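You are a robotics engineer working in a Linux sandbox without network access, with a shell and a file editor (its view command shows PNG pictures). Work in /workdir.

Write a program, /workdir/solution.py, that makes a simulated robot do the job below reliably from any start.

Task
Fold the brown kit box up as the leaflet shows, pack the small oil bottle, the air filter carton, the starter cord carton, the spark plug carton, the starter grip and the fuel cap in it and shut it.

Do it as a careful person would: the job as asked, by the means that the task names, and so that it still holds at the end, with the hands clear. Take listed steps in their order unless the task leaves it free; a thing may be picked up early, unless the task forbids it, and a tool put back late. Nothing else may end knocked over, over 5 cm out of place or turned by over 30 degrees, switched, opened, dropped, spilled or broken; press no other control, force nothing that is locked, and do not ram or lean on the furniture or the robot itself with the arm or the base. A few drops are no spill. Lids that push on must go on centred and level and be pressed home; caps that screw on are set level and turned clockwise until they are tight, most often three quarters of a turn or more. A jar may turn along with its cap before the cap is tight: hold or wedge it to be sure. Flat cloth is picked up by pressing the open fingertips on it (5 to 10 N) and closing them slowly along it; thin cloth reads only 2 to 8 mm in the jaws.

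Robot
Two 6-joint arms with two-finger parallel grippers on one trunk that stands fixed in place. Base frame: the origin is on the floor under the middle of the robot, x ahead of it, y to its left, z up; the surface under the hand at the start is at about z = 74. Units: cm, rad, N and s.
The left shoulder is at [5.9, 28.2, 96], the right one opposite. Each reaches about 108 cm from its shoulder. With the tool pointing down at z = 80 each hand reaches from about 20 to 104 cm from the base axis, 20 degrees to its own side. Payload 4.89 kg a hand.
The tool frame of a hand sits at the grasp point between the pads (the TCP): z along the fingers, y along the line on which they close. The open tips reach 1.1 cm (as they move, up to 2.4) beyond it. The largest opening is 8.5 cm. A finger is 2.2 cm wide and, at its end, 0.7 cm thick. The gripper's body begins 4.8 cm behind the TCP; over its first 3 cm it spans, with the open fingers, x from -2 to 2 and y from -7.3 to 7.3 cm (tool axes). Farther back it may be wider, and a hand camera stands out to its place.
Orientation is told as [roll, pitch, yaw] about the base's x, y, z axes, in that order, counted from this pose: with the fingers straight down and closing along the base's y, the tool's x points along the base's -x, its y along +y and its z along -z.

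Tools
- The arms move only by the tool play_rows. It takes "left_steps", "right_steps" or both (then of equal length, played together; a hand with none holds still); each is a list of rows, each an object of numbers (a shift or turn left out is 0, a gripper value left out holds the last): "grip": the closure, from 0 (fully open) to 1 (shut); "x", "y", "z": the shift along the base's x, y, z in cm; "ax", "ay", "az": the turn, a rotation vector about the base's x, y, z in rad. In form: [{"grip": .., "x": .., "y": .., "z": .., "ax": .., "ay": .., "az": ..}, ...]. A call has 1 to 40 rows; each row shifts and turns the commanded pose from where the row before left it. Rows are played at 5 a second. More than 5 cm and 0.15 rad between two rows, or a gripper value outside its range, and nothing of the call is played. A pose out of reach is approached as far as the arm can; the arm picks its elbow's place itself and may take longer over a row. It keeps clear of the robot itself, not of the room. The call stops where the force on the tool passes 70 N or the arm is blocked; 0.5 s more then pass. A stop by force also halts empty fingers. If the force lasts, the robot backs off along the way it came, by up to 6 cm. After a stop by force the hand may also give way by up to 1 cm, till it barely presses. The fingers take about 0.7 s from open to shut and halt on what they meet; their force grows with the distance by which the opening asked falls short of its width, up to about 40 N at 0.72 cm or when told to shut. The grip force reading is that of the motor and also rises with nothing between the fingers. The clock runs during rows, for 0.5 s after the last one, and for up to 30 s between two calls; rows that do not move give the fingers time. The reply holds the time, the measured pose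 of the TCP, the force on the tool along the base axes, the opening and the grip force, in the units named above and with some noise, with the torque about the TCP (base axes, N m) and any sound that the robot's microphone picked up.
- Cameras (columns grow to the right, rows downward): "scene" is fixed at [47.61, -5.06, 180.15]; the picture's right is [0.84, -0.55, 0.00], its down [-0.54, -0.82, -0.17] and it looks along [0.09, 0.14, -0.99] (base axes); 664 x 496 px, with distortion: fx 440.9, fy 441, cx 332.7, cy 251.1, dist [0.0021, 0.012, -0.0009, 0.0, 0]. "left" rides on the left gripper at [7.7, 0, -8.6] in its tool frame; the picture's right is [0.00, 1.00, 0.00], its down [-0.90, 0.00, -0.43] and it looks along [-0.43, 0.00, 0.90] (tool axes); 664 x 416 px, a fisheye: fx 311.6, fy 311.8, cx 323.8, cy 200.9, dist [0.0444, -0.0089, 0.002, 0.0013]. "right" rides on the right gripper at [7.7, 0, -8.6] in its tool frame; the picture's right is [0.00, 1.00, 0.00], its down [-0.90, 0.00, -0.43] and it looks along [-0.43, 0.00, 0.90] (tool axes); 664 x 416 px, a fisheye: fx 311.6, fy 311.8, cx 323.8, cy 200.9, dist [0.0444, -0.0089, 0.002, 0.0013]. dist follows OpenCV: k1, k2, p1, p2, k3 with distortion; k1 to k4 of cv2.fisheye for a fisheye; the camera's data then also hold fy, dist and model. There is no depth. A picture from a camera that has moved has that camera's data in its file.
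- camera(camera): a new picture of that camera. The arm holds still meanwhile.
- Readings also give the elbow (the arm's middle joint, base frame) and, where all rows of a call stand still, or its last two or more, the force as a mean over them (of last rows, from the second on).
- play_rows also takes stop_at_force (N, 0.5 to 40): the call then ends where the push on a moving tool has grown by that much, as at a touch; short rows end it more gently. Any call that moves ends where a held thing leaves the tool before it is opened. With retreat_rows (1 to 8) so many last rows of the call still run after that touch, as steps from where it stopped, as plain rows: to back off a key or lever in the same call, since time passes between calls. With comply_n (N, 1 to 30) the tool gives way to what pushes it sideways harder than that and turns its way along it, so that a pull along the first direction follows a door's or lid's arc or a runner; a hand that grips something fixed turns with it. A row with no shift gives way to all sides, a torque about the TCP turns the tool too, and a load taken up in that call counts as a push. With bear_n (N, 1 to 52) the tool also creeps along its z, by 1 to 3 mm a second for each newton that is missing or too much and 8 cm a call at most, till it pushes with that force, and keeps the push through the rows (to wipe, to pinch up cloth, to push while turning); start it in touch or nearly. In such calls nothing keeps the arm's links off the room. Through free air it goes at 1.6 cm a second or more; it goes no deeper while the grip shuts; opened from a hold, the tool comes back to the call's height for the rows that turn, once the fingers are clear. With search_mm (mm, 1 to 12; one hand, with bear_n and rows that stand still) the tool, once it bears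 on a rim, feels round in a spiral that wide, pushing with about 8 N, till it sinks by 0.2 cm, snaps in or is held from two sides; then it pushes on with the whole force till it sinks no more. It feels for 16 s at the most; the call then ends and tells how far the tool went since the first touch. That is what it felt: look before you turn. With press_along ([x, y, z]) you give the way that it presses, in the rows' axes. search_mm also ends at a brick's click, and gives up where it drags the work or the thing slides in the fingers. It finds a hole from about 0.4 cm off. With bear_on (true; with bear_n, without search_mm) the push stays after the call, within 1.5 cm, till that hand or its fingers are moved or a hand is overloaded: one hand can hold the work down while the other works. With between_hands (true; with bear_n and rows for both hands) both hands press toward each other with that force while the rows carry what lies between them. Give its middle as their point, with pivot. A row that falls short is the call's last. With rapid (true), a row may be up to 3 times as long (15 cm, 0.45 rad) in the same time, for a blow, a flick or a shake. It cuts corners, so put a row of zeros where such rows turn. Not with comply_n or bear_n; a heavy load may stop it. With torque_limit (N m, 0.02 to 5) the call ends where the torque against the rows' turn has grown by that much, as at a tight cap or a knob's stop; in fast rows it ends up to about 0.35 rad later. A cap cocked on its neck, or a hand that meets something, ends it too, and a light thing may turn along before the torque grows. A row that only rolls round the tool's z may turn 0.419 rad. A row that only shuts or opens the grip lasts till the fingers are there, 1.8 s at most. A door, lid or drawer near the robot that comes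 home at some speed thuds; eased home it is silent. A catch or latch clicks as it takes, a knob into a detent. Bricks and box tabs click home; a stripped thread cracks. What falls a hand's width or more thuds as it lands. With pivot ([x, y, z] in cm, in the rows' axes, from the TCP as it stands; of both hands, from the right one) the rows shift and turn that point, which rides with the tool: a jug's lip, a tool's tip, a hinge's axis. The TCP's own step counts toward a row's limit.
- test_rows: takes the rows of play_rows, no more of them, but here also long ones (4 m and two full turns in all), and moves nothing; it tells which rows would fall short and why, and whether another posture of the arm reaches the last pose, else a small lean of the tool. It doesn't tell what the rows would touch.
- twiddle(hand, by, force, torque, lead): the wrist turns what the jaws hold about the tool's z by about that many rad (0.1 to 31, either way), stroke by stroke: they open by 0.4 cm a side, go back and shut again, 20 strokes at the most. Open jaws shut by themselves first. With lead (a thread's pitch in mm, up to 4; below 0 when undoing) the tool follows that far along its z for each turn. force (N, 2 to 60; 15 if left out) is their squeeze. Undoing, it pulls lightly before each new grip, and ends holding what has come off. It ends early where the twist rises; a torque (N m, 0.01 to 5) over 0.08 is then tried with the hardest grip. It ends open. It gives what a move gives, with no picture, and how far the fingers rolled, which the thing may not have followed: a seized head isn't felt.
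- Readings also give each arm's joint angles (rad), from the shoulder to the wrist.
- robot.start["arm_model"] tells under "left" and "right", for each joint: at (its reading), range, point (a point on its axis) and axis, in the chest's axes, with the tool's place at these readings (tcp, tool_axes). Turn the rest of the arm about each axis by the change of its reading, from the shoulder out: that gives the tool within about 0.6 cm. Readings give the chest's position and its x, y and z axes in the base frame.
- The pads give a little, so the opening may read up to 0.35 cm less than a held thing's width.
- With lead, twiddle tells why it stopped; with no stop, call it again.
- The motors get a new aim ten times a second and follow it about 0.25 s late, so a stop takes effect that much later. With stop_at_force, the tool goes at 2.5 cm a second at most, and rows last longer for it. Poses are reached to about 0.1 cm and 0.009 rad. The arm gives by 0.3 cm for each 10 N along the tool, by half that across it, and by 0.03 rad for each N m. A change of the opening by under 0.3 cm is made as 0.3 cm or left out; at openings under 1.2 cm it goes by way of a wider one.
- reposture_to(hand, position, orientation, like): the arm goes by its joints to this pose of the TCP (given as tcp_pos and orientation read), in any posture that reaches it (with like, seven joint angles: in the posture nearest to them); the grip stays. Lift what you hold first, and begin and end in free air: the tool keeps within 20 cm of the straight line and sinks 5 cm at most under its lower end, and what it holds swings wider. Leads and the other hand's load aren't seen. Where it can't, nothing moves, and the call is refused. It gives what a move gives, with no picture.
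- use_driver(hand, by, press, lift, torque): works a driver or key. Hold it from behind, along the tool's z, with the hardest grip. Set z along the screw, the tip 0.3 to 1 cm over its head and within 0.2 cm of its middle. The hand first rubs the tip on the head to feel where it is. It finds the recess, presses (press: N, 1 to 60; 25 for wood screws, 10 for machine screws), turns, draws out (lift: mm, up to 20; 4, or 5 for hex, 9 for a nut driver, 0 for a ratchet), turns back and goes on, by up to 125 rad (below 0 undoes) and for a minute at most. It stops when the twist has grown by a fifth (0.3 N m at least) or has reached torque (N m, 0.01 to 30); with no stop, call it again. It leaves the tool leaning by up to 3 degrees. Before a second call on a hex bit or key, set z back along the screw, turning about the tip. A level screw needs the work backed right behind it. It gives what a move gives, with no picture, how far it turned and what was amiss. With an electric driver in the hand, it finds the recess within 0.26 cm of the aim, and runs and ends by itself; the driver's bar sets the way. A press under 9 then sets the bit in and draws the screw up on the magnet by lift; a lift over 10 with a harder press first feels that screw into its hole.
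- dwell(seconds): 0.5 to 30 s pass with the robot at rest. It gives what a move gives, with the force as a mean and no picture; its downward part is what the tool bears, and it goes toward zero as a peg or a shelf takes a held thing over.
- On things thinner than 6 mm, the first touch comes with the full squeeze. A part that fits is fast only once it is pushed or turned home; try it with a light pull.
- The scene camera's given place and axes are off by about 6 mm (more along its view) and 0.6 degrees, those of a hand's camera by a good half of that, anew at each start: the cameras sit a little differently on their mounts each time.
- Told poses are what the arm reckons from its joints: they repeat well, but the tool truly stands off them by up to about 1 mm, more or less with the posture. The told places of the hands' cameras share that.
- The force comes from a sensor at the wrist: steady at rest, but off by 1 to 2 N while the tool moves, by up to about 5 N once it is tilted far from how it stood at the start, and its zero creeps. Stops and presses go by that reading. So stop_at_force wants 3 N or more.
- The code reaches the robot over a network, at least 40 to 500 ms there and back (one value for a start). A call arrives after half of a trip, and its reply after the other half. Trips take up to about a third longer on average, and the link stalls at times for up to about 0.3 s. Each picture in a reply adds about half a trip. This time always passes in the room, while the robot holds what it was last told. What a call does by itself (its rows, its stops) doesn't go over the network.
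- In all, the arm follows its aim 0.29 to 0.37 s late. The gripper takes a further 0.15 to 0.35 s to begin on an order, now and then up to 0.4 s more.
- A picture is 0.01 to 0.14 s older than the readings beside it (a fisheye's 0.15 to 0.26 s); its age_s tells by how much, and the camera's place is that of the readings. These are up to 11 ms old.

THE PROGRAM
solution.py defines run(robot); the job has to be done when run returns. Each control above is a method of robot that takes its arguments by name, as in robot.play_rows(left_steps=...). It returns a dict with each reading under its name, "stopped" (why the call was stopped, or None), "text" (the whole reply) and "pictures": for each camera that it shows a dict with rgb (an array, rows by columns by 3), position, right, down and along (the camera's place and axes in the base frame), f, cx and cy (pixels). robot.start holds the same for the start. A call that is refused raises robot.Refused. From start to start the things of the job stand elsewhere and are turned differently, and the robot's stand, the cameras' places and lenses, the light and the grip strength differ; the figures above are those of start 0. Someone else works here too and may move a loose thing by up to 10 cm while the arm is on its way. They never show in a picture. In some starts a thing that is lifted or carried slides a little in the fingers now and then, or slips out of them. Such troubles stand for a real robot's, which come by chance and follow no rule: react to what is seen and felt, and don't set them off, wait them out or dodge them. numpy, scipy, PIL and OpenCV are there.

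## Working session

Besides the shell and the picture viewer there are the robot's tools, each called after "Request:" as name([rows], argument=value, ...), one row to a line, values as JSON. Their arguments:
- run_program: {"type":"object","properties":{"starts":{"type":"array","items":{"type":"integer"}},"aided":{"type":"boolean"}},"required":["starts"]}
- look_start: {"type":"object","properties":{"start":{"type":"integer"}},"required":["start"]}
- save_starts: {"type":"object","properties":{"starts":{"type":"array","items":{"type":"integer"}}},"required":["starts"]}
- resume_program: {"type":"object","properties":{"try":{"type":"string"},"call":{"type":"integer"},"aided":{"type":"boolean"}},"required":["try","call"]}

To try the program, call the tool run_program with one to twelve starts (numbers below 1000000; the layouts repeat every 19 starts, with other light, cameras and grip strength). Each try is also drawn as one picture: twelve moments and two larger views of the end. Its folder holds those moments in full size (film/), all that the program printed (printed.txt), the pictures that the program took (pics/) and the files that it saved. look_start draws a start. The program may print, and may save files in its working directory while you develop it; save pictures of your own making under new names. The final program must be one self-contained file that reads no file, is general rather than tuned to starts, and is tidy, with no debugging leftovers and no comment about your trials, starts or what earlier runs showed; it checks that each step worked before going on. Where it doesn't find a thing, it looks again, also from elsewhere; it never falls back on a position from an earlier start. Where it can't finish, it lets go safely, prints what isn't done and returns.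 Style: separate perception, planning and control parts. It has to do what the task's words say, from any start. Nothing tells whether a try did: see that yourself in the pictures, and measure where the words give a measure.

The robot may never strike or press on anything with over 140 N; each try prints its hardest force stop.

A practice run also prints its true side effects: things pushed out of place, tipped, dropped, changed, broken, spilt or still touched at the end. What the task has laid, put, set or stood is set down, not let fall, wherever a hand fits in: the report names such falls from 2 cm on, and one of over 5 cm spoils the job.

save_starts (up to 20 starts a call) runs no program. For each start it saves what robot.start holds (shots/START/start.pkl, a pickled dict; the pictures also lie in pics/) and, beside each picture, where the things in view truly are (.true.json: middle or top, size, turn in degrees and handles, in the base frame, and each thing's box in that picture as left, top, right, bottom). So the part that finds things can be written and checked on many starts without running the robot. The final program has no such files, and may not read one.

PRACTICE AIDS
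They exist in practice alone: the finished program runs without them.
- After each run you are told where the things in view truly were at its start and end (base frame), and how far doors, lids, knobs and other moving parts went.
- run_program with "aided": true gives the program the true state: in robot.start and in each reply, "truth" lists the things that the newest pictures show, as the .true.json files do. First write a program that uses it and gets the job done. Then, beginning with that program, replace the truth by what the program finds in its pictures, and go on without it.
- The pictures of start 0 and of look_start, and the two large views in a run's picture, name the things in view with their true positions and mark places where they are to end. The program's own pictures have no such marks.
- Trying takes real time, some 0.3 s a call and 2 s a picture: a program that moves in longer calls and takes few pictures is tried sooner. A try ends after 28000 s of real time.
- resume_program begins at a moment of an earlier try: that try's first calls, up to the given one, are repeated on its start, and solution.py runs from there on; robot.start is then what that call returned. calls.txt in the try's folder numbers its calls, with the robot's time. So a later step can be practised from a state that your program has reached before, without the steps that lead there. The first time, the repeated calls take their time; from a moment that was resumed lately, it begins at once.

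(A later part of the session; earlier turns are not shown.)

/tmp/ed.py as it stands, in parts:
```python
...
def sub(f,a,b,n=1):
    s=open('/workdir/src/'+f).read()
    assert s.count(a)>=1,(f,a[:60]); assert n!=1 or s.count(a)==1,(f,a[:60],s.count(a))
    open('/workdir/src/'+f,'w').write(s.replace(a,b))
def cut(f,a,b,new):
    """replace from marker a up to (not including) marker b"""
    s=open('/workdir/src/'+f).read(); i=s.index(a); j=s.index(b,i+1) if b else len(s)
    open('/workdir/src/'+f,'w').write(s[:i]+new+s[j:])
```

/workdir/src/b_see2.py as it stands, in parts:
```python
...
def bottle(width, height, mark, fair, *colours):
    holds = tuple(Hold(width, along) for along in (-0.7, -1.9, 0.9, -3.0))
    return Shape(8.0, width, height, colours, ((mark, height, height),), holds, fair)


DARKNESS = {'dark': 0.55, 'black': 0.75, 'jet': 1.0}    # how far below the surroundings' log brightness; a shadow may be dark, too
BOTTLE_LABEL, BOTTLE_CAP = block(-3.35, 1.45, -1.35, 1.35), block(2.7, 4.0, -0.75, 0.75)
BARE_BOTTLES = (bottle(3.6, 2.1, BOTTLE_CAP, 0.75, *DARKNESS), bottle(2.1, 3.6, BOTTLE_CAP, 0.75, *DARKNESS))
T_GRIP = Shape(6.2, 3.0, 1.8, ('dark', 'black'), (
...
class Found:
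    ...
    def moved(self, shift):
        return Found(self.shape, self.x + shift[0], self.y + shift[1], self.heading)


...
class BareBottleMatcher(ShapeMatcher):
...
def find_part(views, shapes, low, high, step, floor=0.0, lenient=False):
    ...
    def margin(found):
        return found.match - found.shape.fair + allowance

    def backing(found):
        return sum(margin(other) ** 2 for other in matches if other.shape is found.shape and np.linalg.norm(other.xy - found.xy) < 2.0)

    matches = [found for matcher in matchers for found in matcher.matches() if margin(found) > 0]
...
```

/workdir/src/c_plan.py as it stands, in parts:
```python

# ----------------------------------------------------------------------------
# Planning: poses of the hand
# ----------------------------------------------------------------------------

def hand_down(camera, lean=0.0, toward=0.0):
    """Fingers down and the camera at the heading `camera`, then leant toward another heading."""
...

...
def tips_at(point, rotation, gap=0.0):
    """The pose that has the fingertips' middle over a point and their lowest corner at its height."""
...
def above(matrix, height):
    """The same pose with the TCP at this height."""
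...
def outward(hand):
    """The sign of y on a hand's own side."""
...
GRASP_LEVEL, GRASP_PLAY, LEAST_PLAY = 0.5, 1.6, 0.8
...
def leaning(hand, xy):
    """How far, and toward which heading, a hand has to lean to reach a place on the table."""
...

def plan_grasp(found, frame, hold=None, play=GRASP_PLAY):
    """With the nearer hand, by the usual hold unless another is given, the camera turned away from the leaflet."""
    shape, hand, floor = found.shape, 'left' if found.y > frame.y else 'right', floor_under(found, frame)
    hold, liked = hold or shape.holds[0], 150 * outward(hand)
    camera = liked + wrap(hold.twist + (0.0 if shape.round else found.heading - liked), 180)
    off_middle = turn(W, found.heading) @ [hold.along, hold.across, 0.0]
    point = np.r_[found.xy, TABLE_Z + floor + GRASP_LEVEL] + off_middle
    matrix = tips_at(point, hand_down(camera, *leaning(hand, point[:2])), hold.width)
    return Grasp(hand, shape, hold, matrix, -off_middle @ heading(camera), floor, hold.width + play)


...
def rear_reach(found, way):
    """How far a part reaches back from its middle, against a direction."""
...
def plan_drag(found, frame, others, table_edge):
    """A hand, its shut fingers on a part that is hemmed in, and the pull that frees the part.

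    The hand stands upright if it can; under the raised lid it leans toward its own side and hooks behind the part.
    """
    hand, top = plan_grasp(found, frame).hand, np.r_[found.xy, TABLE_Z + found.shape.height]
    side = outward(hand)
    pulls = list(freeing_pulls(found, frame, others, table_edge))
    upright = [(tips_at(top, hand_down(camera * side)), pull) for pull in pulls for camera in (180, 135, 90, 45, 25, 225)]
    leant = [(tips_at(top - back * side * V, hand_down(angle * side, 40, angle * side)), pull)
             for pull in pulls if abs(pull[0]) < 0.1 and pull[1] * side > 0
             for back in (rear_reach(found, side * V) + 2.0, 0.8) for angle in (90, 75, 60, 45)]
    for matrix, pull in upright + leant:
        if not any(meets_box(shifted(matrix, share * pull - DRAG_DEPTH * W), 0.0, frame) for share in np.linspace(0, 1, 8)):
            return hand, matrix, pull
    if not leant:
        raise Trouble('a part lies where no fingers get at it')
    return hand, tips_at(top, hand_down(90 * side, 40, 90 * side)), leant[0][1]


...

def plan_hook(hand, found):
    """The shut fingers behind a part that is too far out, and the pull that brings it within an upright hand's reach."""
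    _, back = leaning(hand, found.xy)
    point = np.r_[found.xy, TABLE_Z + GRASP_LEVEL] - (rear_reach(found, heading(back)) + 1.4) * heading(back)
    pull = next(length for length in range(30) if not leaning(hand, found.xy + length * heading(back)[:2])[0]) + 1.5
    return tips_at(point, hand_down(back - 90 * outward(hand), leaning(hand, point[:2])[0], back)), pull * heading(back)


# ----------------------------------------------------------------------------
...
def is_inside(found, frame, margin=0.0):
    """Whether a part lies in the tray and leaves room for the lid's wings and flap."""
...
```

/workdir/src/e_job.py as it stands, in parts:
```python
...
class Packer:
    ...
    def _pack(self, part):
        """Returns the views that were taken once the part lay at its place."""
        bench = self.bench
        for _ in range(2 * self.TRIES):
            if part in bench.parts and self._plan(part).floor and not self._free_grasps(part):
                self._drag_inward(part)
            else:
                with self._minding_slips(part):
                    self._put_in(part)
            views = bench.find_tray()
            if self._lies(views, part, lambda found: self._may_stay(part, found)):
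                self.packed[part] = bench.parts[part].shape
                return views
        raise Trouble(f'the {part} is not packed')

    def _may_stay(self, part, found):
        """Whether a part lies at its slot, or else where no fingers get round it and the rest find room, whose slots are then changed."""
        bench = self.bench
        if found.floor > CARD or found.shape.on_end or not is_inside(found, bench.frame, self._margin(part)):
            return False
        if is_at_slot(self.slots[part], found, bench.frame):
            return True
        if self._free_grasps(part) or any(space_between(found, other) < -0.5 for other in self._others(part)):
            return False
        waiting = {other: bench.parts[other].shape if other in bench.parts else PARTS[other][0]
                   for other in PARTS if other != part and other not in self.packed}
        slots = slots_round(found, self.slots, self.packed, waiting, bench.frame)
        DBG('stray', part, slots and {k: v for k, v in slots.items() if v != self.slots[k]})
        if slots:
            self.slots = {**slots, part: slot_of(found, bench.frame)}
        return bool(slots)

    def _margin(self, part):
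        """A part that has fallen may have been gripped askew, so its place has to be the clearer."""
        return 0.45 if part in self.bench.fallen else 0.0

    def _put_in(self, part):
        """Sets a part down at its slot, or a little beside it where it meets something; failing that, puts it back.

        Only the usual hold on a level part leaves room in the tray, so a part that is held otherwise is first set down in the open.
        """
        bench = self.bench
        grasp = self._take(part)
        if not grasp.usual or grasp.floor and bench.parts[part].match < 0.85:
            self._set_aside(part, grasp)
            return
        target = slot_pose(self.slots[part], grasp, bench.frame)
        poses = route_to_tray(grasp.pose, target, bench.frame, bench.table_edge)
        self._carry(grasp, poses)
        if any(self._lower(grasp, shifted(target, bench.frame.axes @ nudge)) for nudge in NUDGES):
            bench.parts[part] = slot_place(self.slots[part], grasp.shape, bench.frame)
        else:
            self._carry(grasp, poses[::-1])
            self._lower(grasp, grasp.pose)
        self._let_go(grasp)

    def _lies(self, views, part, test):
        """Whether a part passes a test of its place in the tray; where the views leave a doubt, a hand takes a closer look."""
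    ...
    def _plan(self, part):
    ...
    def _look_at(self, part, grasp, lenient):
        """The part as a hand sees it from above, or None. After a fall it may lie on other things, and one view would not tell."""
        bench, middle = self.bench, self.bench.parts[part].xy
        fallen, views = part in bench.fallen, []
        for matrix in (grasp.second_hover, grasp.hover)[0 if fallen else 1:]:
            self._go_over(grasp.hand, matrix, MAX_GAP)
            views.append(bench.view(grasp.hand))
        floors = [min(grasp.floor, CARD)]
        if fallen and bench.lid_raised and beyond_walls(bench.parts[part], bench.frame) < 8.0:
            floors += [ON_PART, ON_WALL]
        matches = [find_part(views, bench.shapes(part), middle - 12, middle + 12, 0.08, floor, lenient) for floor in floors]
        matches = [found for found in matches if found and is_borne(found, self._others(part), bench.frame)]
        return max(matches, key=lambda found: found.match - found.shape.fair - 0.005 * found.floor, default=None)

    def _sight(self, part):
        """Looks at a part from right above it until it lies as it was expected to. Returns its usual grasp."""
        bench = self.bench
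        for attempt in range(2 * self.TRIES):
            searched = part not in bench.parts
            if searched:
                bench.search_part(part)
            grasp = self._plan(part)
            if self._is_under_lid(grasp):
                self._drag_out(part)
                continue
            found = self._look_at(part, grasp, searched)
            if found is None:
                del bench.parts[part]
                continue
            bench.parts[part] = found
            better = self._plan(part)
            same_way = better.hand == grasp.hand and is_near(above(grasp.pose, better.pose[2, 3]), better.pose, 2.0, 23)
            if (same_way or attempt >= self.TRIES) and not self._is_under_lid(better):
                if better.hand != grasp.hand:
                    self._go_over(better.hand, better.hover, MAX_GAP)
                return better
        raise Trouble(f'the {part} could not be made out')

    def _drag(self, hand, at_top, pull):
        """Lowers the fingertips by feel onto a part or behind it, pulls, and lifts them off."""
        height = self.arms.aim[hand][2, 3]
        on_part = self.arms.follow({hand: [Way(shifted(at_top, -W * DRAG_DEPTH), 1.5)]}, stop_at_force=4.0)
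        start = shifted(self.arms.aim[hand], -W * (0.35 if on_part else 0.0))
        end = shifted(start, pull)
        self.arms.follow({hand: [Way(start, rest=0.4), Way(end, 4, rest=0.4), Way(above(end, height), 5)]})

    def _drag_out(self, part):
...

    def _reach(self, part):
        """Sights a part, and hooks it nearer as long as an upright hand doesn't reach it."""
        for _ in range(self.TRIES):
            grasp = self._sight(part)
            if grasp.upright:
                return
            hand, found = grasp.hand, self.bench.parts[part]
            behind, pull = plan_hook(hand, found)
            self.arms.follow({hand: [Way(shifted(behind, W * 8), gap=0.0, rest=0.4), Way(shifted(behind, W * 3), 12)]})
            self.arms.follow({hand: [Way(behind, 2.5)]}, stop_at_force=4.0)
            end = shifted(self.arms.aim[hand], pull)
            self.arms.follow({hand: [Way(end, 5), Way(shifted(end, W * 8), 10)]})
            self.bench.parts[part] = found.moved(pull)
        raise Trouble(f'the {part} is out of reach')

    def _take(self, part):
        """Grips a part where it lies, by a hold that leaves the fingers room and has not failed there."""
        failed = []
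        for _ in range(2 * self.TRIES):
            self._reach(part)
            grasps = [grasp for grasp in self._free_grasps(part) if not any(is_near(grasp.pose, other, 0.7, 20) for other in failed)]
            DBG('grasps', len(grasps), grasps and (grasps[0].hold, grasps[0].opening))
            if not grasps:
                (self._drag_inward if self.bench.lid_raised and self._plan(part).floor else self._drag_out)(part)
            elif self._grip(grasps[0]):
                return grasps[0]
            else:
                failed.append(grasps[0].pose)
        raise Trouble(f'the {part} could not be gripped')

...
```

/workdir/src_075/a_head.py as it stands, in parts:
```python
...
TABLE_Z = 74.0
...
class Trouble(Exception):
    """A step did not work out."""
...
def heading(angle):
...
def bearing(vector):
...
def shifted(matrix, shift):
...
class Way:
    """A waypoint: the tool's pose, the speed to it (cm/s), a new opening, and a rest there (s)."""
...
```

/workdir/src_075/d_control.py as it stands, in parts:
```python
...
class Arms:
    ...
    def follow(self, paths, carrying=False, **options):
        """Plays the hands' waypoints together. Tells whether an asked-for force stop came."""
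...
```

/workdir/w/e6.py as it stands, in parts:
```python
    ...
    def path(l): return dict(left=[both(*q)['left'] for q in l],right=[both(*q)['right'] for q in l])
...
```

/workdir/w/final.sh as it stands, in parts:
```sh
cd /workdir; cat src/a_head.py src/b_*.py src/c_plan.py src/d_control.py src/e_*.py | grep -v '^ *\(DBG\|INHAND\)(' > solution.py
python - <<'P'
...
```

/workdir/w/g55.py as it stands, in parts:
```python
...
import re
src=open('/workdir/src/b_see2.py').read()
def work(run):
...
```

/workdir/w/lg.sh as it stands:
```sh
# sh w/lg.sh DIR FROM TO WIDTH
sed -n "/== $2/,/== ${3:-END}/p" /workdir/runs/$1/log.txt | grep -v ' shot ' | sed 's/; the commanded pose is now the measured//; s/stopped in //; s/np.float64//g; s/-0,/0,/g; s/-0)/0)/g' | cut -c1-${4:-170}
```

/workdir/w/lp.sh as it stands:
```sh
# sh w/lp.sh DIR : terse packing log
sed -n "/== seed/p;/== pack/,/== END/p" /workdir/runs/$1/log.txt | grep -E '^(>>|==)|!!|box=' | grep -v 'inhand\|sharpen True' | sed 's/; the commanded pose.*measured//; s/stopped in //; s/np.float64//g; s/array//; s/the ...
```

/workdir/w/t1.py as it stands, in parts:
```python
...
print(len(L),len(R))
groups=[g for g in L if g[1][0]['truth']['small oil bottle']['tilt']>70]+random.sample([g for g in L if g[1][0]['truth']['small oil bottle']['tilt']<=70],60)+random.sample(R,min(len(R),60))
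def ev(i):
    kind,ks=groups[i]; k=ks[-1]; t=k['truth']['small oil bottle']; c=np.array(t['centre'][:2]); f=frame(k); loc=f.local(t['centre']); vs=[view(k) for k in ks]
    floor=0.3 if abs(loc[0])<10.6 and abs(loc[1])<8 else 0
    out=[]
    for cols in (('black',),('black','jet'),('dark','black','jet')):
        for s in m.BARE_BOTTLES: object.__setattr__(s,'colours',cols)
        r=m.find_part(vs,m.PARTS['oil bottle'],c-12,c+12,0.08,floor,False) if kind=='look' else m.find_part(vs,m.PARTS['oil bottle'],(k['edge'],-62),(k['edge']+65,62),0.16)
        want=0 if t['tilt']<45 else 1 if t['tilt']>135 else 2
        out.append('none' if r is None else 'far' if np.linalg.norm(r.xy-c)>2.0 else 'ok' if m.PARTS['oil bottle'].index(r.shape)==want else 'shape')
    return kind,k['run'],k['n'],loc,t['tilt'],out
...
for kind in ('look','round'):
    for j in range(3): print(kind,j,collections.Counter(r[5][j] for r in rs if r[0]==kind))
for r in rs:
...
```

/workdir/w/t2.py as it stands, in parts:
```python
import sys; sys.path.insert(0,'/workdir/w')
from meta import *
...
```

```bash
cd /workdir && python - <<'E'
import sys; sys.path.insert(0,'/workdir/w')
from ed import *
sub('c_plan.py',"""    upright = [(tips_at(top, hand_down(camera * side)), pull) for pull in pulls for camera in (180, 135, 90, 45, 25, 225)]
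""","""    upright = [(tips_at(top + ahead * heading(bearing(pull)), hand_down(camera * side)), pull)
               for ahead in (0.0, 0.9) for pull in pulls for camera in (180, 135, 90, 45, 25, 225)]
""")
sub('e_job.py',"""        return max(matches, key=lambda found: found.match - found.shape.fair - 0.005 * found.floor, default=None)
""","""        return max(matches, key=lambda found: credit(found, middle), default=None)
""")
sub('c_plan.py',"""def plan_grasp(found, frame""","""def credit(found, expected):
    \"\"\"How likely a sighting is: better the more it matches, the lower it lies and the nearer to where it was expected.\"\"\"
    return found.match - found.shape.fair - 0.005 * found.floor - 0.01 * max(0.0, np.linalg.norm(found.xy - expected) - 2.5)


def plan_grasp(found, frame""")
sub('e_job.py',"""        for _ in range(2 * self.TRIES):
            if part in bench.parts and self._plan(part).floor""","""        for attempt in range(2 * self.TRIES):
            if part in bench.parts and self._plan(part).floor""")
sub('e_job.py',"""            if self._lies(views, part, lambda found: self._may_stay(part, found)):
""","""            margin = 0.45 if part in bench.fallen and attempt < self.TRIES else 0.0    # after a fall it may have been gripped askew
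            if self._lies(views, part, lambda found: self._may_stay(part, found, margin)):
""")
sub('e_job.py',"def _may_stay(self, part, found):","def _may_stay(self, part, found, margin):")
sub('e_job.py',"not is_inside(found, bench.frame, self._margin(part))","not is_inside(found, bench.frame, margin)")
cut('e_job.py',"    def _margin(self, part):","    def _put_in(self, part):","")
E
sed -n '/def _pack(self/,/def _lies/p' src/e_job.py; cat /tmp/bash_jobs.1000/a63803cd80bf/stdout
```

```text
    def _pack(self, part):
        """Returns the views that were taken once the part lay at its place."""
        bench = self.bench
        for attempt in range(2 * self.TRIES):
            if part in bench.parts and self._plan(part).floor and not self._free_grasps(part):
                self._drag_inward(part)
            else:
                with self._minding_slips(part):
                    self._put_in(part)
            views = bench.find_tray()
            margin = 0.45 if part in bench.fallen and attempt < self.TRIES else 0.0    # after a fall it may have been gripped askew
            if self._lies(views, part, lambda found: self._may_stay(part, found, margin)):
                self.packed[part] = bench.parts[part].shape
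                return views
        raise Trouble(f'the {part} is not packed')

    def _may_stay(self, part, found, margin):
        """Whether a part lies at its slot, or else where no fingers get round it and the rest find room, whose slots are then changed."""
        bench = self.bench
        if found.floor > CARD or found.shape.on_end or not is_inside(found, bench.frame, margin):
            return False
        if is_at_slot(self.slots[part], found, bench.frame):
            return True
        if self._free_grasps(part) or any(space_between(found, other) < -0.5 for other in self._others(part)):
            return False
        waiting = {other: bench.parts[other].shape if other in bench.parts else PARTS[other][0]
                   for other in PARTS if other != part and other not in self.packed}
        slots = slots_round(found, self.slots, self.packed, waiting, bench.frame)
        DBG('stray', part, slots and {k: v for k, v in slots.items() if v != self.slots[k]})
        if slots:
            self.slots = {**slots, part: slot_of(found, bench.frame)}
        return bool(slots)

    def _put_in(self, part):
        """Sets a part down at its slot, or a little beside it where it meets something; failing that, puts it back.

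        Only the usual hold on a level part leaves room in the tray, so a part that is held otherwise is first set down in the open.
        """
        bench = self.bench
        grasp = self._take(part)
        if not grasp.usual or grasp.floor and bench.parts[part].match < 0.85:
            self._set_aside(part, grasp)
            return
        target = slot_pose(self.slots[part], grasp, bench.frame)
        poses = route_to_tray(grasp.pose, target, bench.frame, bench.table_edge)
        self._carry(grasp, poses)
        if any(self._lower(grasp, shifted(target, bench.frame.axes @ nudge)) for nudge in NUDGES):
            bench.parts[part] = slot_place(self.slots[part], grasp.shape, bench.frame)
        else:
            self._carry(grasp, poses[::-1])
            self._lower(grasp, grasp.pose)
        self._let_go(grasp)

    def _lies(self, views, part, test):
2
132 141
look 0 Counter({'ok': 55, 'none': 35, 'shape': 16, 'far': 2})
look 1 Counter({'ok': 70, 'none': 18, 'shape': 18, 'far': 2})
look 2 Counter({'ok': 63, 'shape': 33, 'none': 9, 'far': 3})
round 0 Counter({'ok': 29, 'shape': 25, 'far': 4, 'none': 2})
round 1 Counter({'ok': 29, 'shape': 26, 'far': 3, 'none': 2})
round 2 Counter({'shape': 28, 'ok': 27, 'far': 3, 'none': 2})
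('look', '076_start93', 333, array([-13.84,   5.79,   4.  ]), 90, ['none', 'none', 'far'])
('look', '076_start96', 470, array([-3.42,  4.24,  1.3 ]), 0, ['ok', 'ok', 'shape'])
('look', '076_start95', 169, array([-5.59, 43.04,  1.  ]), 0, ['ok', 'ok', 'shape'])
('look', '076_start96', 492, array([-3.47,  4.27,  1.3 ]), 0, ['ok', 'ok', 'shape'])
('look', '076_start96', 132, array([ 8.15, 47.57,  1.  ]), 0, ['ok', 'ok', 'shape'])
('look', '076_start87', 161, array([ 6.69, 42.55,  1.  ]), 0, ['ok', 'ok', 'shape'])
('look', '076_start94', 446, array([-4.52,  3.07,  1.3 ]), 0, ['none', 'shape', 'shape'])
('look', '076_start96', 536, array([-3.49,  4.31,  1.3 ]), 0, ['ok', 'ok', 'shape'])
('look', '076_start96', 558, array([-3.47,  4.3 ,  1.3 ]), 0, ['ok', 'ok', 'shape'])
('look', '076_start96', 426, array([-3.44,  4.2 ,  1.3 ]), 0, ['ok', 'ok', 'shape'])
('look', '076_start96', 514, array([-3.46,  4.31,  1.3 ]), 0, ['ok', 'ok', 'shape'])
('look', '076_start97', 181, array([-8.56, 42.47,  1.  ]), 0, ['ok', 'ok', 'shape'])
('look', '076_start94', 174, array([-15.95,  37.6 ,   1.  ]), 0, ['ok', 'ok', 'shape'])
('look', '076_start92', 218, array([ -0.17, -15.04,   1.  ]), 0, ['ok', 'ok', 'shape'])
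('look', '076_start97', 163, array([-15.15,   8.05,   1.  ]), 0, ['ok', 'ok', 'shape'])
('look', '076_start91', 151, array([-5.72,  3.76,  1.3 ]), 0, ['ok', 'ok', 'shape'])
('look', '076_start94', 440, array([-4.52,  3.07,  1.3 ]), 0, ['none', 'shape', 'shape'])
('look', '076_start91', 164, array([-2.75,  1.76,  1.3 ]), 0, ['ok', 'ok', 'shape'])
('round', '076_start87', 666, array([-6.47,  4.28,  1.3 ]), 180, ['far', 'ok', 'ok'])
('round', '076_start91', 416, array([-4.73,  3.2 ,  1.3 ]), 0, ['ok', 'shape', 'shape'])
('round', '064_start70', 340, array([-4.5 ,  3.13,  1.3 ]), 0, ['ok', 'ok', 'shape'])
('round', '076_start96', 407, array([-3.2,  4.2,  1.3]), 0, ['ok', 'ok', 'shape'])
```

```bash
cd /workdir && python - <<'E'
import sys; sys.path.insert(0,'/workdir/w')
from ed import *
sub('b_see2.py',"BARE_BOTTLES = (bottle(3.6, 2.1, BOTTLE_CAP, 0.75, *DARKNESS), bottle(2.1, 3.6, BOTTLE_CAP, 0.75, *DARKNESS))","BARE_BOTTLES = (bottle(3.6, 2.1, BOTTLE_CAP, 0.75, 'black', 'jet'), bottle(2.1, 3.6, BOTTLE_CAP, 0.75, 'black', 'jet'))")
sub('b_see2.py',"""        return sum(margin(other) ** 2 for other in matches if other.shape is found.shape and np.linalg.norm(other.xy - found.xy) < 2.0)
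""","""        alike = [other for other in matches if other.shape is found.shape and np.linalg.norm(other.xy - found.xy) < 2.0]
        return sum(margin(other) ** 2 for other in alike) / len(found.shape.colours)
""")
E
sed -i "s/for cols in (('black',),('black','jet'),('dark','black','jet')):/for cols in (('black',),('black','jet')):/; s/for j in range(3)/for j in range(2)/; s/r\[5\]\[2\]/r[5][1]/; s/Pool(8)/Pool(2)/; s/min(len(R),60)/min(len(R),20)/; s/else 'shape')/else 'shape%d>%d'%(want,m.PARTS['oil bottle'].index(r.shape)))/" w/t1.py; time OMP_NUM_THREADS=1 python w/t1.py 2>&1 | tail -40
```

```text
132 141
look 0 Counter({'ok': 55, 'none': 35, 'shape0>1': 16, 'far': 2})
look 1 Counter({'ok': 80, 'none': 18, 'shape0>1': 9, 'far': 1})
round 0 Counter({'shape0>1': 10, 'ok': 7, 'far': 2, 'none': 1})
round 1 Counter({'ok': 12, 'shape0>1': 6, 'far': 1, 'none': 1})
('look', '076_start97', 157, array([-15.15,   8.05,   1.  ]), 0, ['shape0>1', 'ok'])
('look', '076_start91', 167, array([-2.75,  1.76,  1.3 ]), 0, ['shape0>1', 'ok'])
('look', '076_start92', 149, array([ -7.28, -28.96,   1.  ]), 0, ['shape0>1', 'ok'])
('look', '076_start93', 149, array([-11.85,  48.51,   1.  ]), 0, ['shape0>1', 'ok'])
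('look', '076_start91', 191, array([-4.65,  2.97,  1.3 ]), 0, ['shape0>1', 'ok'])
('look', '076_start96', 181, array([-4.67,  2.98,  1.3 ]), 0, ['shape0>1', 'ok'])
('look', '076_start91', 526, array([-4.75,  3.23,  1.3 ]), 0, ['far', 'ok'])
('look', '076_start94', 446, array([-4.52,  3.07,  1.3 ]), 0, ['none', 'shape0>1'])
('look', '076_start91', 529, array([-4.75,  3.23,  1.3 ]), 0, ['shape0>1', 'ok'])
('look', '076_start94', 440, array([-4.52,  3.07,  1.3 ]), 0, ['none', 'shape0>1'])
('look', '076_start92', 205, array([ -5.57, -15.67,   1.  ]), 0, ['shape0>1', 'ok'])
('look', '076_start92', 221, array([ -0.17, -15.04,   1.  ]), 0, ['shape0>1', 'ok'])
('round', '071_start79', 290, array([-4.81,  3.03,  1.3 ]), 0, ['shape0>1', 'ok'])
('round', '076_start87', 666, array([-6.47,  4.28,  1.3 ]), 180, ['far', 'ok'])
('round', '076_start96', 387, array([-3.2,  4.2,  1.3]), 0, ['shape0>1', 'ok'])
('round', '076_start92', 199, array([ -5.57, -15.67,   1.  ]), 0, ['shape0>1', 'ok'])
('round', '076_start98', 284, array([-4.52,  2.95,  1.3 ]), 0, ['shape0>1', 'ok'])
real	3m10.497s
user	4m24.214s
sys	0m8.846s
```

```bash
cd /workdir && sh w/lg.sh 076_start97 pack END 150 | sed -n '/SLIP fuel cap/,/RESULT fuel cap/p' | grep -v 'NONE\|@5.4\|sharpen' | head -50; echo; sh w/lp.sh 076_start93 150 | sed -n '/SLIP fuel cap/,/RESULT fuel cap/p' | grep -v 'NONE\|@5.4' | head -20
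```

```text
== SLIP fuel cap call 737 [-30.14   2.53   1.  ] 4 0
#738  1832s R(-6.5,0.7,22.0) F(1,0,-1) g5.3/0 
#739  1836s L(0.1,-9.0,28.1) F(-1,0,-1) g8.5/0 R(0.0,19.4,28.0) F(0,-1,-1) g8.5/0 
#742  1838s L(0.1,-9.0,28.1) F(-1,0,-1) g8.5/0 R(0.1,19.4,28.0) F(0,-1,-1) g8.5/0 
#743  1845s L(-12.5,-13.9,35.9) F(0,1,-1) g8.5/0 R(-12.1,30.0,35.9) F(0,0,-2) g8.5/0 
#746  1849s L(-2.4,-16.2,38.0) F(-1,0,-1) g8.5/0 R(-2.2,31.9,38.0) F(1,0,-1) g8.5/0 
#749  1854s L(-12.3,-24.0,36.0) F(-1,1,0) g8.5/0 R(-12.2,40.0,36.0) F(1,-1,-1) g8.5/0 
#752  1859s L(-2.1,-34.1,24.0) F(-1,1,0) g8.5/0 
#753  1865s R(-27.2,3.5,19.0) F(0,-1,-2) g8.5/0 
#755  1866s L(-2.1,-34.1,24.0) F(-1,0,0) g8.5/0 
#756  1870s R(-27.2,3.5,13.0) F(1,-1,-1) g8.5/0 
>> find fuel cap#0 0.1,0.0,0/0.95@0.0 (array([-30.11,   2.62,   1.  ]), 4, 0)
#758  1872s L(-2.1,-34.1,24.0) F(-1,0,0) g8.5/0 
#759  1877s R(-27.6,4.1,18.6) F(0,-1,-2) g8.5/0 
#761  1879s L(-2.1,-34.1,24.0) F(-1,0,0) g8.5/0 
#762  1883s R(-27.6,4.1,12.7) F(0,0,0) g8.5/0 
>> find fuel cap#0 0.0,0.0,0/0.95@0.0 (array([-30.11,   2.62,   1.  ]), 4, 0)
#764  1885s L(-2.1,-34.1,24.0) F(-1,0,0) g8.5/0 
#765  1889s R(-27.6,4.1,18.6) F(0,-1,0) g8.5/0 
#767  1891s L(-2.1,-34.1,24.0) F(-1,0,0) g8.5/0 
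#768  1895s R(-27.6,4.1,12.7) F(0,-1,0) g8.5/0 
>> find fuel cap#0 0.2,0.1,0/0.96@0.0 (array([-30.11,   2.62,   1.  ]), 4, 0)
#770  1900s R(-32.3,1.3,6.0) F(0,-1,-1) g0.0/33 
#771  1901s R(-32.3,1.3,5.7) F(1,-2,-1) g0.0/33 !! row 3 (right hand): the force on the tool changed by as much as was asked; the commanded  
#772  1905s R(-25.8,5.0,13.7) F(0,-1,-1) g0.0/34 
#773  1906s L(-2.2,-34.1,24.0) F(0,1,-1) g8.5/0 
#774  1909s R(-23.8,6.3,18.8) F(0,0,0) g8.5/0 
#776  1911s L(-2.2,-34.1,24.0) F(-1,1,0) g8.5/0 
#777  1915s R(-23.8,6.3,12.7) F(1,0,-1) g8.5/0 
>> find fuel cap#0 0.1,0.1,0/0.95@0.0 (array([-30.11,   2.62,   1.  ]), 4, 0)
#779  1917s L(-2.2,-34.1,24.0) F(-1,1,0) g8.5/0 
#780  1921s R(-27.6,4.0,18.7) F(0,0,-1) g8.5/0 
#782  1923s L(-2.1,-34.1,24.0) F(-1,1,0) g8.5/0 
#783  1927s R(-27.6,4.1,12.6) F(0,0,0) g8.5/0 
>> find fuel cap#0 0.2,0.1,0/0.95@0.0 (array([-30.11,   2.62,   1.  ]), 4, 0)
#785  1932s R(-32.4,1.4,6.0) F(-1,-1,-1) g0.0/35 
#786  1933s R(-32.4,1.3,5.7) F(0,-1,0) g0.0/36 !! row 3 (right hand): the force on the tool changed by as much as was asked; the commanded  
#787  1936s R(-25.9,5.1,13.8) F(0,-1,-1) g0.0/35 
#788  1938s L(-2.1,-34.1,24.0) F(-1,1,0) g8.5/0 
#789  1941s R(-23.7,6.3,18.8) F(1,0,-2) g8.5/0 
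#791  1943s L(-2.1,-34.1,24.0) F(-1,1,0) g8.5/0 
#792  1947s R(-23.8,6.3,12.7) F(1,0,0) g8.5/0 
>> find fuel cap#0 0.1,0.1,0/0.95@0.0 (array([-30.11,   2.62,   1.  ]), 4, 0)
#794  1949s L(-2.1,-34.1,24.0) F(-1,1,0) g8.5/0 
#795  1953s R(-27.7,4.1,18.7) F(0,0,-1) g8.5/0 
#797  1955s L(-2.1,-34.1,24.0) F(-1,1,0) g8.5/0 
#798  1959s R(-27.6,4.0,12.6) F(0,-1,-1) g8.5/0 
>> find fuel cap#0 0.2,0.1,0/0.95@0.0 (array([-30.11,   2.62,   1.  ]), 4, 0)
#800  1964s R(-32.4,1.3,6.0) F(0,-1,-1) g0.0/32 
#801  1965s R(-32.4,1.3,5.7) F(0,0,0) g0.0/32 !! row 3 (right hand): the force on the tool changed by as much as was asked; the commanded  

== SLIP fuel cap call 395 [-8.23 5.64 2.3 ] -63 92
>> find fuel cap#1 0.3,0.2,-13/0.85@0.3 (([-8.27, 5.56, 2.3 ]), -63, 92)
>> find fuel cap#1 -0.1,-0.2,-16/0.84@2.4 (([-8.27, 5.56, 2.3 ]), -63, 92)
>> hold 0.9 [-3.7 0.4 13.9]
#420 1034s R(-8.5,5.3,6.7) F(-1,1,-0) g0.0/15 !! row 12 (right hand): touch; the commanded fw=89
>> find fuel cap#0 -0.0,0.2,0/0.93@0.3 (([-5.58, 5.61, 1.3 ]), -32, 180)
>> find fuel cap#0 -0.4,-0.2,0/0.92@2.4 (([-5.58, 5.61, 1.3 ]), -32, 180)
>> find fuel cap#0 -0.0,0.2,0/0.92@0.3 (([-5.58, 5.61, 1.3 ]), -32, 180)
>> find fuel cap#0 -0.6,-0.3,0/0.88@2.4 (([-5.58, 5.61, 1.3 ]), -32, 180)
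>> stray fuel cap None
>> hold 0.9 [-3.1 0. 15. ]
#442 1084s R(-5.6,5.5,4.8) F(-1,1,0) g0.0/14 !! row 15 (right hand): touch; the commanded 
#443 1087s R(-4.2,4.0,4.8) F(-0,1,1) g0.0/10 !! row 8 (right hand): the force on the tool passed its limit at 70 N (the readings are from bw=34 fw=89
== RESULT fuel cap FAILED row 8 (right hand): the force on the tool passed its limit at 70 N (t 144 s [-4.88 4.48 1.3 ] 180
```

```bash
cd /workdir && python - <<'E'
import sys; sys.path.insert(0,'/workdir/w')
from ed import *
sub('e_job.py',"""        end = shifted(start, pull)
        self.arms.follow({hand: [Way(start, rest=0.4), Way(end, 4, rest=0.4), Way(above(end, height), 5)]})
""","""        self.arms.follow({hand: [Way(start, rest=0.6)]})
        self.arms.follow({hand: [Way(shifted(start, pull), 2.5)]}, stop_at_force=22.0)
        self.arms.follow({hand: [Way(self.arms.aim[hand], rest=0.4), Way(above(self.arms.aim[hand], height), 5)]})
""")
cut('e_job.py',"    def _reach(self, part):","    def _take(self, part):",'''    def _reach(self, part):
        """Sights a part, and hooks it nearer as long as an upright hand doesn't reach it; with no room behind it, drags it by its top."""
        for _ in range(self.TRIES):
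            grasp = self._sight(part)
            if grasp.upright:
                return
            hand, found = grasp.hand, self.bench.parts[part]
            behind, at_top, pull = plan_hook(hand, found)
            self.arms.follow({hand: [Way(shifted(behind, W * 8), gap=0.0, rest=0.4), Way(shifted(behind, W * 3.5), 12)]})
            self.arms.follow({hand: [Way(behind, 2.5)]}, stop_at_force=4.0)
            if self.arms.aim[hand][2, 3] < behind[2, 3] + 1.0:
                self.arms.follow({hand: [Way(shifted(self.arms.aim[hand], pull), 5)]})
            else:
                self.arms.follow({hand: [Way(shifted(self.arms.aim[hand], W * 2), 8), Way(shifted(at_top, W * 2), 8, rest=0.4)]})
                self._drag(hand, at_top, pull)
            self.arms.follow({hand: [Way(shifted(self.arms.aim[hand], W * 8), 10)]})
            self.bench.parts[part] = found.moved(pull)
        raise Trouble(f'the {part} is out of reach')

''')
cut('c_plan.py',"def plan_hook(hand, found):","\n\n# ----------------------------------------------------------------------------\n# Planning: carrying",'''def plan_hook(hand, found):
    """The shut fingers behind and on a part that is too far out, and the pull that brings it within an upright hand's reach."""
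    _, back = leaning(hand, found.xy)
    point = np.r_[found.xy, TABLE_Z + GRASP_LEVEL] - (rear_reach(found, heading(back)) + 1.4) * heading(back)
    rotation = hand_down(back - 90 * outward(hand), leaning(hand, point[:2])[0], back)
    pull = next(length for length in range(30) if not leaning(hand, found.xy + length * heading(back)[:2])[0]) + 1.5
    return tips_at(point, rotation), tips_at(np.r_[found.xy, TABLE_Z + found.shape.height], rotation), pull * heading(back)
''')
E
sed -n '/^def plan_hook/,/^SLOTS/p' src/c_plan.py; sh w/final.sh; timeout 500 python w/fake2.py 0 9 2>&1 | tail -20
```

```text
def plan_hook(hand, found):
    """The shut fingers behind and on a part that is too far out, and the pull that brings it within an upright hand's reach."""
    _, back = leaning(hand, found.xy)
    point = np.r_[found.xy, TABLE_Z + GRASP_LEVEL] - (rear_reach(found, heading(back)) + 1.4) * heading(back)
    rotation = hand_down(back - 90 * outward(hand), leaning(hand, point[:2])[0], back)
    pull = next(length for length in range(30) if not leaning(hand, found.xy + length * heading(back)[:2])[0]) + 1.5
    return tips_at(point, rotation), tips_at(np.r_[found.xy, TABLE_Z + found.shape.height], rotation), pull * heading(back)


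# ----------------------------------------------------------------------------
# Planning: carrying and placing the parts (base frame)
# ----------------------------------------------------------------------------

SLOTS = {  # u, v and the direction of the part's length
unused ['_', '__init__', 'run']
2116 lines, widest 140 0 over 140
0 calls 239 t 598 ['old_front2004/oll_front2026/_play1396:c3.4', 'old_front2004/oll_front2032/_play1396:c4.4', 'The box is folded, packed and shut.']
9 calls 238 t 596 ['old_front2004/oll_front2026/_play1396:c3.4', 'old_front2004/oll_front2032/_play1396:c4.4', 'The box is folded, packed and shut.']
```

```bash
cd /workdir && cp -r src src_077 && cp solution.py final_v3.py
```

```text
(no output)
```

Request:
run_program(starts=[124,125,126,127,128,129,130,131,132,133,134,135])

```text
start 124: the program ran to its end; ended at 636 s after 258 calls; force stops 0; side effects: none; picture: runs/077_start124/film.png
truly, at the start (base frame, cm): brown kit box middle [62.2, 14.7, 74.1], turned 153.0 degrees; small oil bottle middle [58.9, -26.6, 75.0], turned -137.0 degrees; brown kit box inside top [62.2, 14.6, 74.3], turned 153.0 degrees; air filter carton middle [57.0, 41.1, 75.0], turned -179.0 degrees; starter cord carton middle [60.6, 48.9, 75.0], turned 172.0 degrees; spark plug carton middle [78.2, 40.0, 75.1], turned 133.0 degrees; starter grip middle [74.5, -9.3, 74.9], turned 175.0 degrees; fuel cap middle [70.9, -41.7, 75.0], turned -156.0 degrees; brown kit box lid flap middle [48.5, -12.7, 74.1], turned to 0.0 degrees (shut 90.0, open 0.0); brown kit box left lid wing middle [63.6, -9.7, 74.1], turned to 0.0 degrees (shut 90.0, open 0.0); brown kit box lid middle [52.9, -4.0, 74.1], turned to -0.0 degrees (shut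 90.0, open 0.0); brown kit box right lid wing middle [41.8, 1.2, 74.1], turned to 0.0 degrees (shut 90.0, open 0.0); brown kit box back wall middle [57.4, 5.2, 74.1], turned to -0.0 degrees (shut 90.0, open 0.0); brown kit box left back ear middle [69.3, -0.7, 74.1], turned to 0.0 degrees (shut 90.0, open 0.0); brown kit box right front ear middle [55.3, 30.3, 74.1], turned to -0.0 degrees (shut 90.0, open 0.0); brown kit box inner wall middle [69.6, 29.5, 74.1], turned to -0.0 degrees (shut 90.0, open 0.0)
truly, at the end (base frame, cm): brown kit box wall top middle [57.8, 15.9, 79.3], turned to 89.9 degrees (shut 90.0, open 0.0); brown kit box lid middle [57.9, 7.3, 79.3], turned to 92.2 degrees (shut 90.0, open 0.0); brown kit box lid flap middle [57.8, 15.0, 77.2], turned to 87.5 degrees (shut 90.0, open 0.0); brown kit box inner wall middle [57.8, 15.5, 76.7], turned to 89.3 degrees (shut 90.0, open 0.0); brown kit box front wall middle [57.8, 16.2, 76.7], turned to 89.4 degrees (shut 90.0, open 0.0); brown kit box back wall middle [57.9, -0.3, 76.7], turned to 87.5 degrees (shut 90.0, open 0.0); brown kit box right side middle [47.2, 7.9, 76.7], turned to 89.2 degrees (shut 90.0, open 0.0); brown kit box left side middle [68.5, 8.1, 76.7], turned to 89.2 degrees (shut 90.0, open 0.0); box leaflet middle [95.4, -2.3, 87.3], turned -97.0 degrees
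truly, parts that move: brown kit box lid flap turns from 90 (shut) to 0 (open) degrees: 0 at the start, 0 to 125.6 on the way, 87.5 at the end; brown kit box left lid wing turns from 90 (shut) to 0 (open) degrees: 0 at the start, 0 to 164.9 on the way, 95.3 at the end; brown kit box lid turns from 90 (shut) to 0 (open) degrees: -0 at the start, -0.3 to 92.2 on the way, 92.2 at the end; brown kit box right lid wing turns from 90 (shut) to 0 (open) degrees: 0 at the start, 0 to 163.9 on the way, 93.9 at the end; brown kit box back wall turns from 90 (shut) to 0 (open) degrees: -0 at the start, -0.1 to 90.5 on the way, 87.5 at the end; brown kit box left back ear turns from 90 (shut) to 0 (open) degrees: 0 at the start, -54.7 to 159.5 on the way, 89.4 at the end; brown kit box right front ear turns from 90 (shut) to 0 (open) degrees: -0 at the start, -53.4 to 157 on the way, 89.6 at the end; brown kit box inner wall turns from 90 (shut) to 0 (open) degrees: -0 at the start, -0 to 109.8 on the way, 89.3 at the end
The box is folded, packed and shut.

start 125: the program ran to its end; ended at 746 s after 307 calls; force stops 0; side effects: none; picture: runs/077_start125/film.png
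truly, at the start (base frame, cm): brown kit box middle [62.7, -1.5, 74.1], turned -162.0 degrees; small oil bottle middle [45.6, -18.7, 75.0], turned 130.0 degrees; brown kit box inside top [62.7, -1.6, 74.3], turned -162.0 degrees; air filter carton middle [59.0, 36.5, 75.0], turned 88.0 degrees; starter cord carton middle [75.5, 36.8, 75.0], turned -27.0 degrees; spark plug carton middle [55.1, 26.1, 75.1], turned -26.0 degrees; starter grip middle [46.4, -29.5, 74.9], turned 95.0 degrees; fuel cap middle [57.2, -43.9, 75.0], turned -56.0 degrees; brown kit box right lid wing middle [57.8, -25.5, 74.1], turned to 0.0 degrees (shut 90.0, open 0.0); brown kit box lid flap middle [72.3, -30.6, 74.1], turned to 0.0 degrees (shut 90.0, open 0.0); brown kit box lid middle [69.2, -21.3, 74.1], turned to 0.0 degrees (shut 90.0, open 0.0); brown kit box right back ear middle [53.5, -15.7, 74.1], turned to 0.0 degrees (shut 90.0, open 0.0); brown kit box back wall middle [66.0, -11.6, 74.1], turned to -0.0 degrees (shut 90.0, open 0.0); brown kit box inner wall middle [57.5, 14.2, 74.1], turned to -0.0 degrees (shut 90.0, open 0.0); brown kit box wall top middle [58.4, 11.5, 74.1], turned to -0.0 degrees (shut 90.0, open 0.0); brown kit box left lid wing middle [80.9, -17.8, 74.1], turned to 0.0 degrees (shut 90.0, open 0.0)
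truly, at the end (base frame, cm): brown kit box wall top middle [53.0, 7.6, 79.3], turned to 88.2 degrees (shut 90.0, open 0.0); brown kit box lid middle [53.0, -0.8, 79.2], turned to 90.5 degrees (shut 90.0, open 0.0); brown kit box lid flap middle [53.0, 6.9, 77.1], turned to 89.6 degrees (shut 90.0, open 0.0); brown kit box inner wall middle [53.0, 7.2, 76.8], turned to 90.9 degrees (shut 90.0, open 0.0); brown kit box front wall middle [53.0, 8.0, 76.7], turned to 89.4 degrees (shut 90.0, open 0.0); brown kit box back wall middle [53.0, -8.4, 76.7], turned to 89.7 degrees (shut 90.0, open 0.0); brown kit box right lid wing middle [42.9, -0.5, 77.3], turned to 94.2 degrees (shut 90.0, open 0.0); brown kit box right side middle [42.3, -0.3, 76.7], turned to 89.2 degrees (shut 90.0, open 0.0); brown kit box left side middle [63.7, -0.2, 76.7], turned to 89.2 degrees (shut 90.0, open 0.0)
truly, parts that move: brown kit box right lid wing turns from 90 (shut) to 0 (open) degrees: 0 at the start, 0 to 164 on the way, 94.2 at the end; brown kit box lid flap turns from 90 (shut) to 0 (open) degrees: 0 at the start, 0 to 119.9 on the way, 89.6 at the end; brown kit box lid turns from 90 (shut) to 0 (open) degrees: 0 at the start, -0.3 to 90.5 on the way, 90.5 at the end; brown kit box right back ear turns from 90 (shut) to 0 (open) degrees: 0 at the start, -44.3 to 158.6 on the way, 89.6 at the end; brown kit box back wall turns from 90 (shut) to 0 (open) degrees: -0 at the start, -0.1 to 90.5 on the way, 89.7 at the end; brown kit box inner wall turns from 90 (shut) to 0 (open) degrees: -0 at the start, -0.5 to 108.9 on the way, 90.9 at the end; brown kit box wall top turns from 90 (shut) to 0 (open) degrees: -0 at the start, -0.2 to 97.8 on the way, 88.2 at the end; brown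 kit box left lid wing turns from 90 (shut) to 0 (open) degrees: 0 at the start, 0 to 166.1 on the way, 95.7 at the end
The box is folded, packed and shut.

start 126: the program ran to its end; ended at 681 s after 280 calls; force stops 0; side effects: kit oil was dropped, not set down; small oil bottle was let fall 7 cm into its place; picture: runs/077_start126/film.png
truly, at the start (base frame, cm): brown kit box middle [55.9, 17.7, 74.1], turned -165.0 degrees; small oil bottle middle [58.7, -26.5, 75.0], turned 90.0 degrees; brown kit box inside top [56.0, 17.5, 74.3], turned -165.0 degrees; air filter carton middle [77.1, 50.1, 75.0], turned 8.0 degrees; starter cord carton middle [74.3, 40.7, 75.0], turned 178.0 degrees; spark plug carton middle [46.7, 41.9, 75.1], turned -114.0 degrees; starter grip middle [44.7, -20.3, 74.9], turned -130.0 degrees; fuel cap middle [72.1, -25.6, 75.0], turned 19.0 degrees; brown kit box lid flap middle [63.8, -11.9, 74.1], turned to 0.0 degrees (shut 90.0, open 0.0); brown kit box lid middle [61.3, -2.5, 74.1], turned to 0.0 degrees (shut 90.0, open 0.0); brown kit box left lid wing middle [73.1, 0.3, 74.1], turned to 0.0 degrees (shut 90.0, open 0.0); brown kit box right lid wing middle [49.6, -6.0, 74.1], turned to 0.0 degrees (shut 90.0, open 0.0); brown kit box wall top middle [52.4, 30.9, 74.1], turned to -0.0 degrees (shut 90.0, open 0.0); brown kit box inner wall middle [51.7, 33.6, 74.1], turned to -0.0 degrees (shut 90.0, open 0.0); brown kit box front wall middle [53.2, 28.1, 74.1], turned to -0.0 degrees (shut 90.0, open 0.0); brown kit box back wall middle [58.7, 7.3, 74.1], turned to -0.0 degrees (shut 90.0, open 0.0)
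truly, at the end (base frame, cm): brown kit box middle [53.3, 6.4, 74.1], turned -179.0 degrees; small oil bottle middle [69.5, -33.8, 75.0], turned 106.0 degrees; brown kit box inside top [53.3, 6.2, 74.3], turned -179.0 degrees; air filter carton middle [77.1, 50.1, 75.0], turned 8.0 degrees; starter cord carton middle [74.3, 40.7, 75.0], turned 178.0 degrees; spark plug carton middle [46.7, 41.9, 75.1], turned -114.0 degrees; starter grip middle [46.6, -33.9, 74.9], turned -131.0 degrees; fuel cap middle [72.1, -25.6, 75.0], turned 19.0 degrees; brown kit box lid flap middle [53.6, -18.8, 87.9], turned to 48.7 degrees (shut 90.0, open 0.0); brown kit box left lid wing middle [63.5, -11.3, 83.2], turned to 95.4 degrees (shut 90.0, open 0.0); brown kit box lid middle [53.5, -12.2, 81.4], turned to -0.3 degrees (shut 90.0, open 0.0); brown kit box wall top middle [53.3, 14.2, 79.3], turned to 89.7 degrees (shut 90.0, open 0.0); brown kit box front wall middle [53.3, 14.6, 76.7], turned to 89.4 degrees (shut 90.0, open 0.0); brown kit box inner wall middle [53.3, 13.9, 76.8], turned to 89.5 degrees (shut 90.0, open 0.0); brown kit box right lid wing middle [43.5, -11.5, 83.2], turned to 94.4 degrees (shut 90.0, open 0.0); brown kit box left back ear middle [61.2, -1.5, 76.7], turned to 87.8 degrees (shut 90.0, open 0.0)
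truly, parts that move: brown kit box lid flap turns from 90 (shut) to 0 (open) degrees: 0 at the start, 0 to 56.7 on the way, 48.7 at the end; brown kit box lid turns from 90 (shut) to 0 (open) degrees: 0 at the start, -0.3 to 0.2 on the way, -0.3 at the end; brown kit box left lid wing turns from 90 (shut) to 0 (open) degrees: 0 at the start, 0 to 165.2 on the way, 95.4 at the end; brown kit box right lid wing turns from 90 (shut) to 0 (open) degrees: 0 at the start, 0 to 163.5 on the way, 94.4 at the end; brown kit box wall top turns from 90 (shut) to 0 (open) degrees: -0 at the start, -0 to 97.5 on the way, 89.7 at the end; brown kit box inner wall turns from 90 (shut) to 0 (open) degrees: -0 at the start, -0.7 to 108.9 on the way, 89.5 at the end; brown kit box front wall turns from 90 (shut) to 0 (open) degrees: -0 at the start, -0.1 to 90.5 on the way, 89.4 at the end; brown kit box back wall turns from 90 (shut) to 0 (open) degrees: -0 at the start, -0.1 to 87.2 on the way, 35 at the end
Stopped because the oil bottle could not be made out. Not done: packing, shutting the lid.

start 127: the program ran to its end; ended at 762 s after 298 calls; force stops 0; side effects: none; picture: runs/077_start127/film.png
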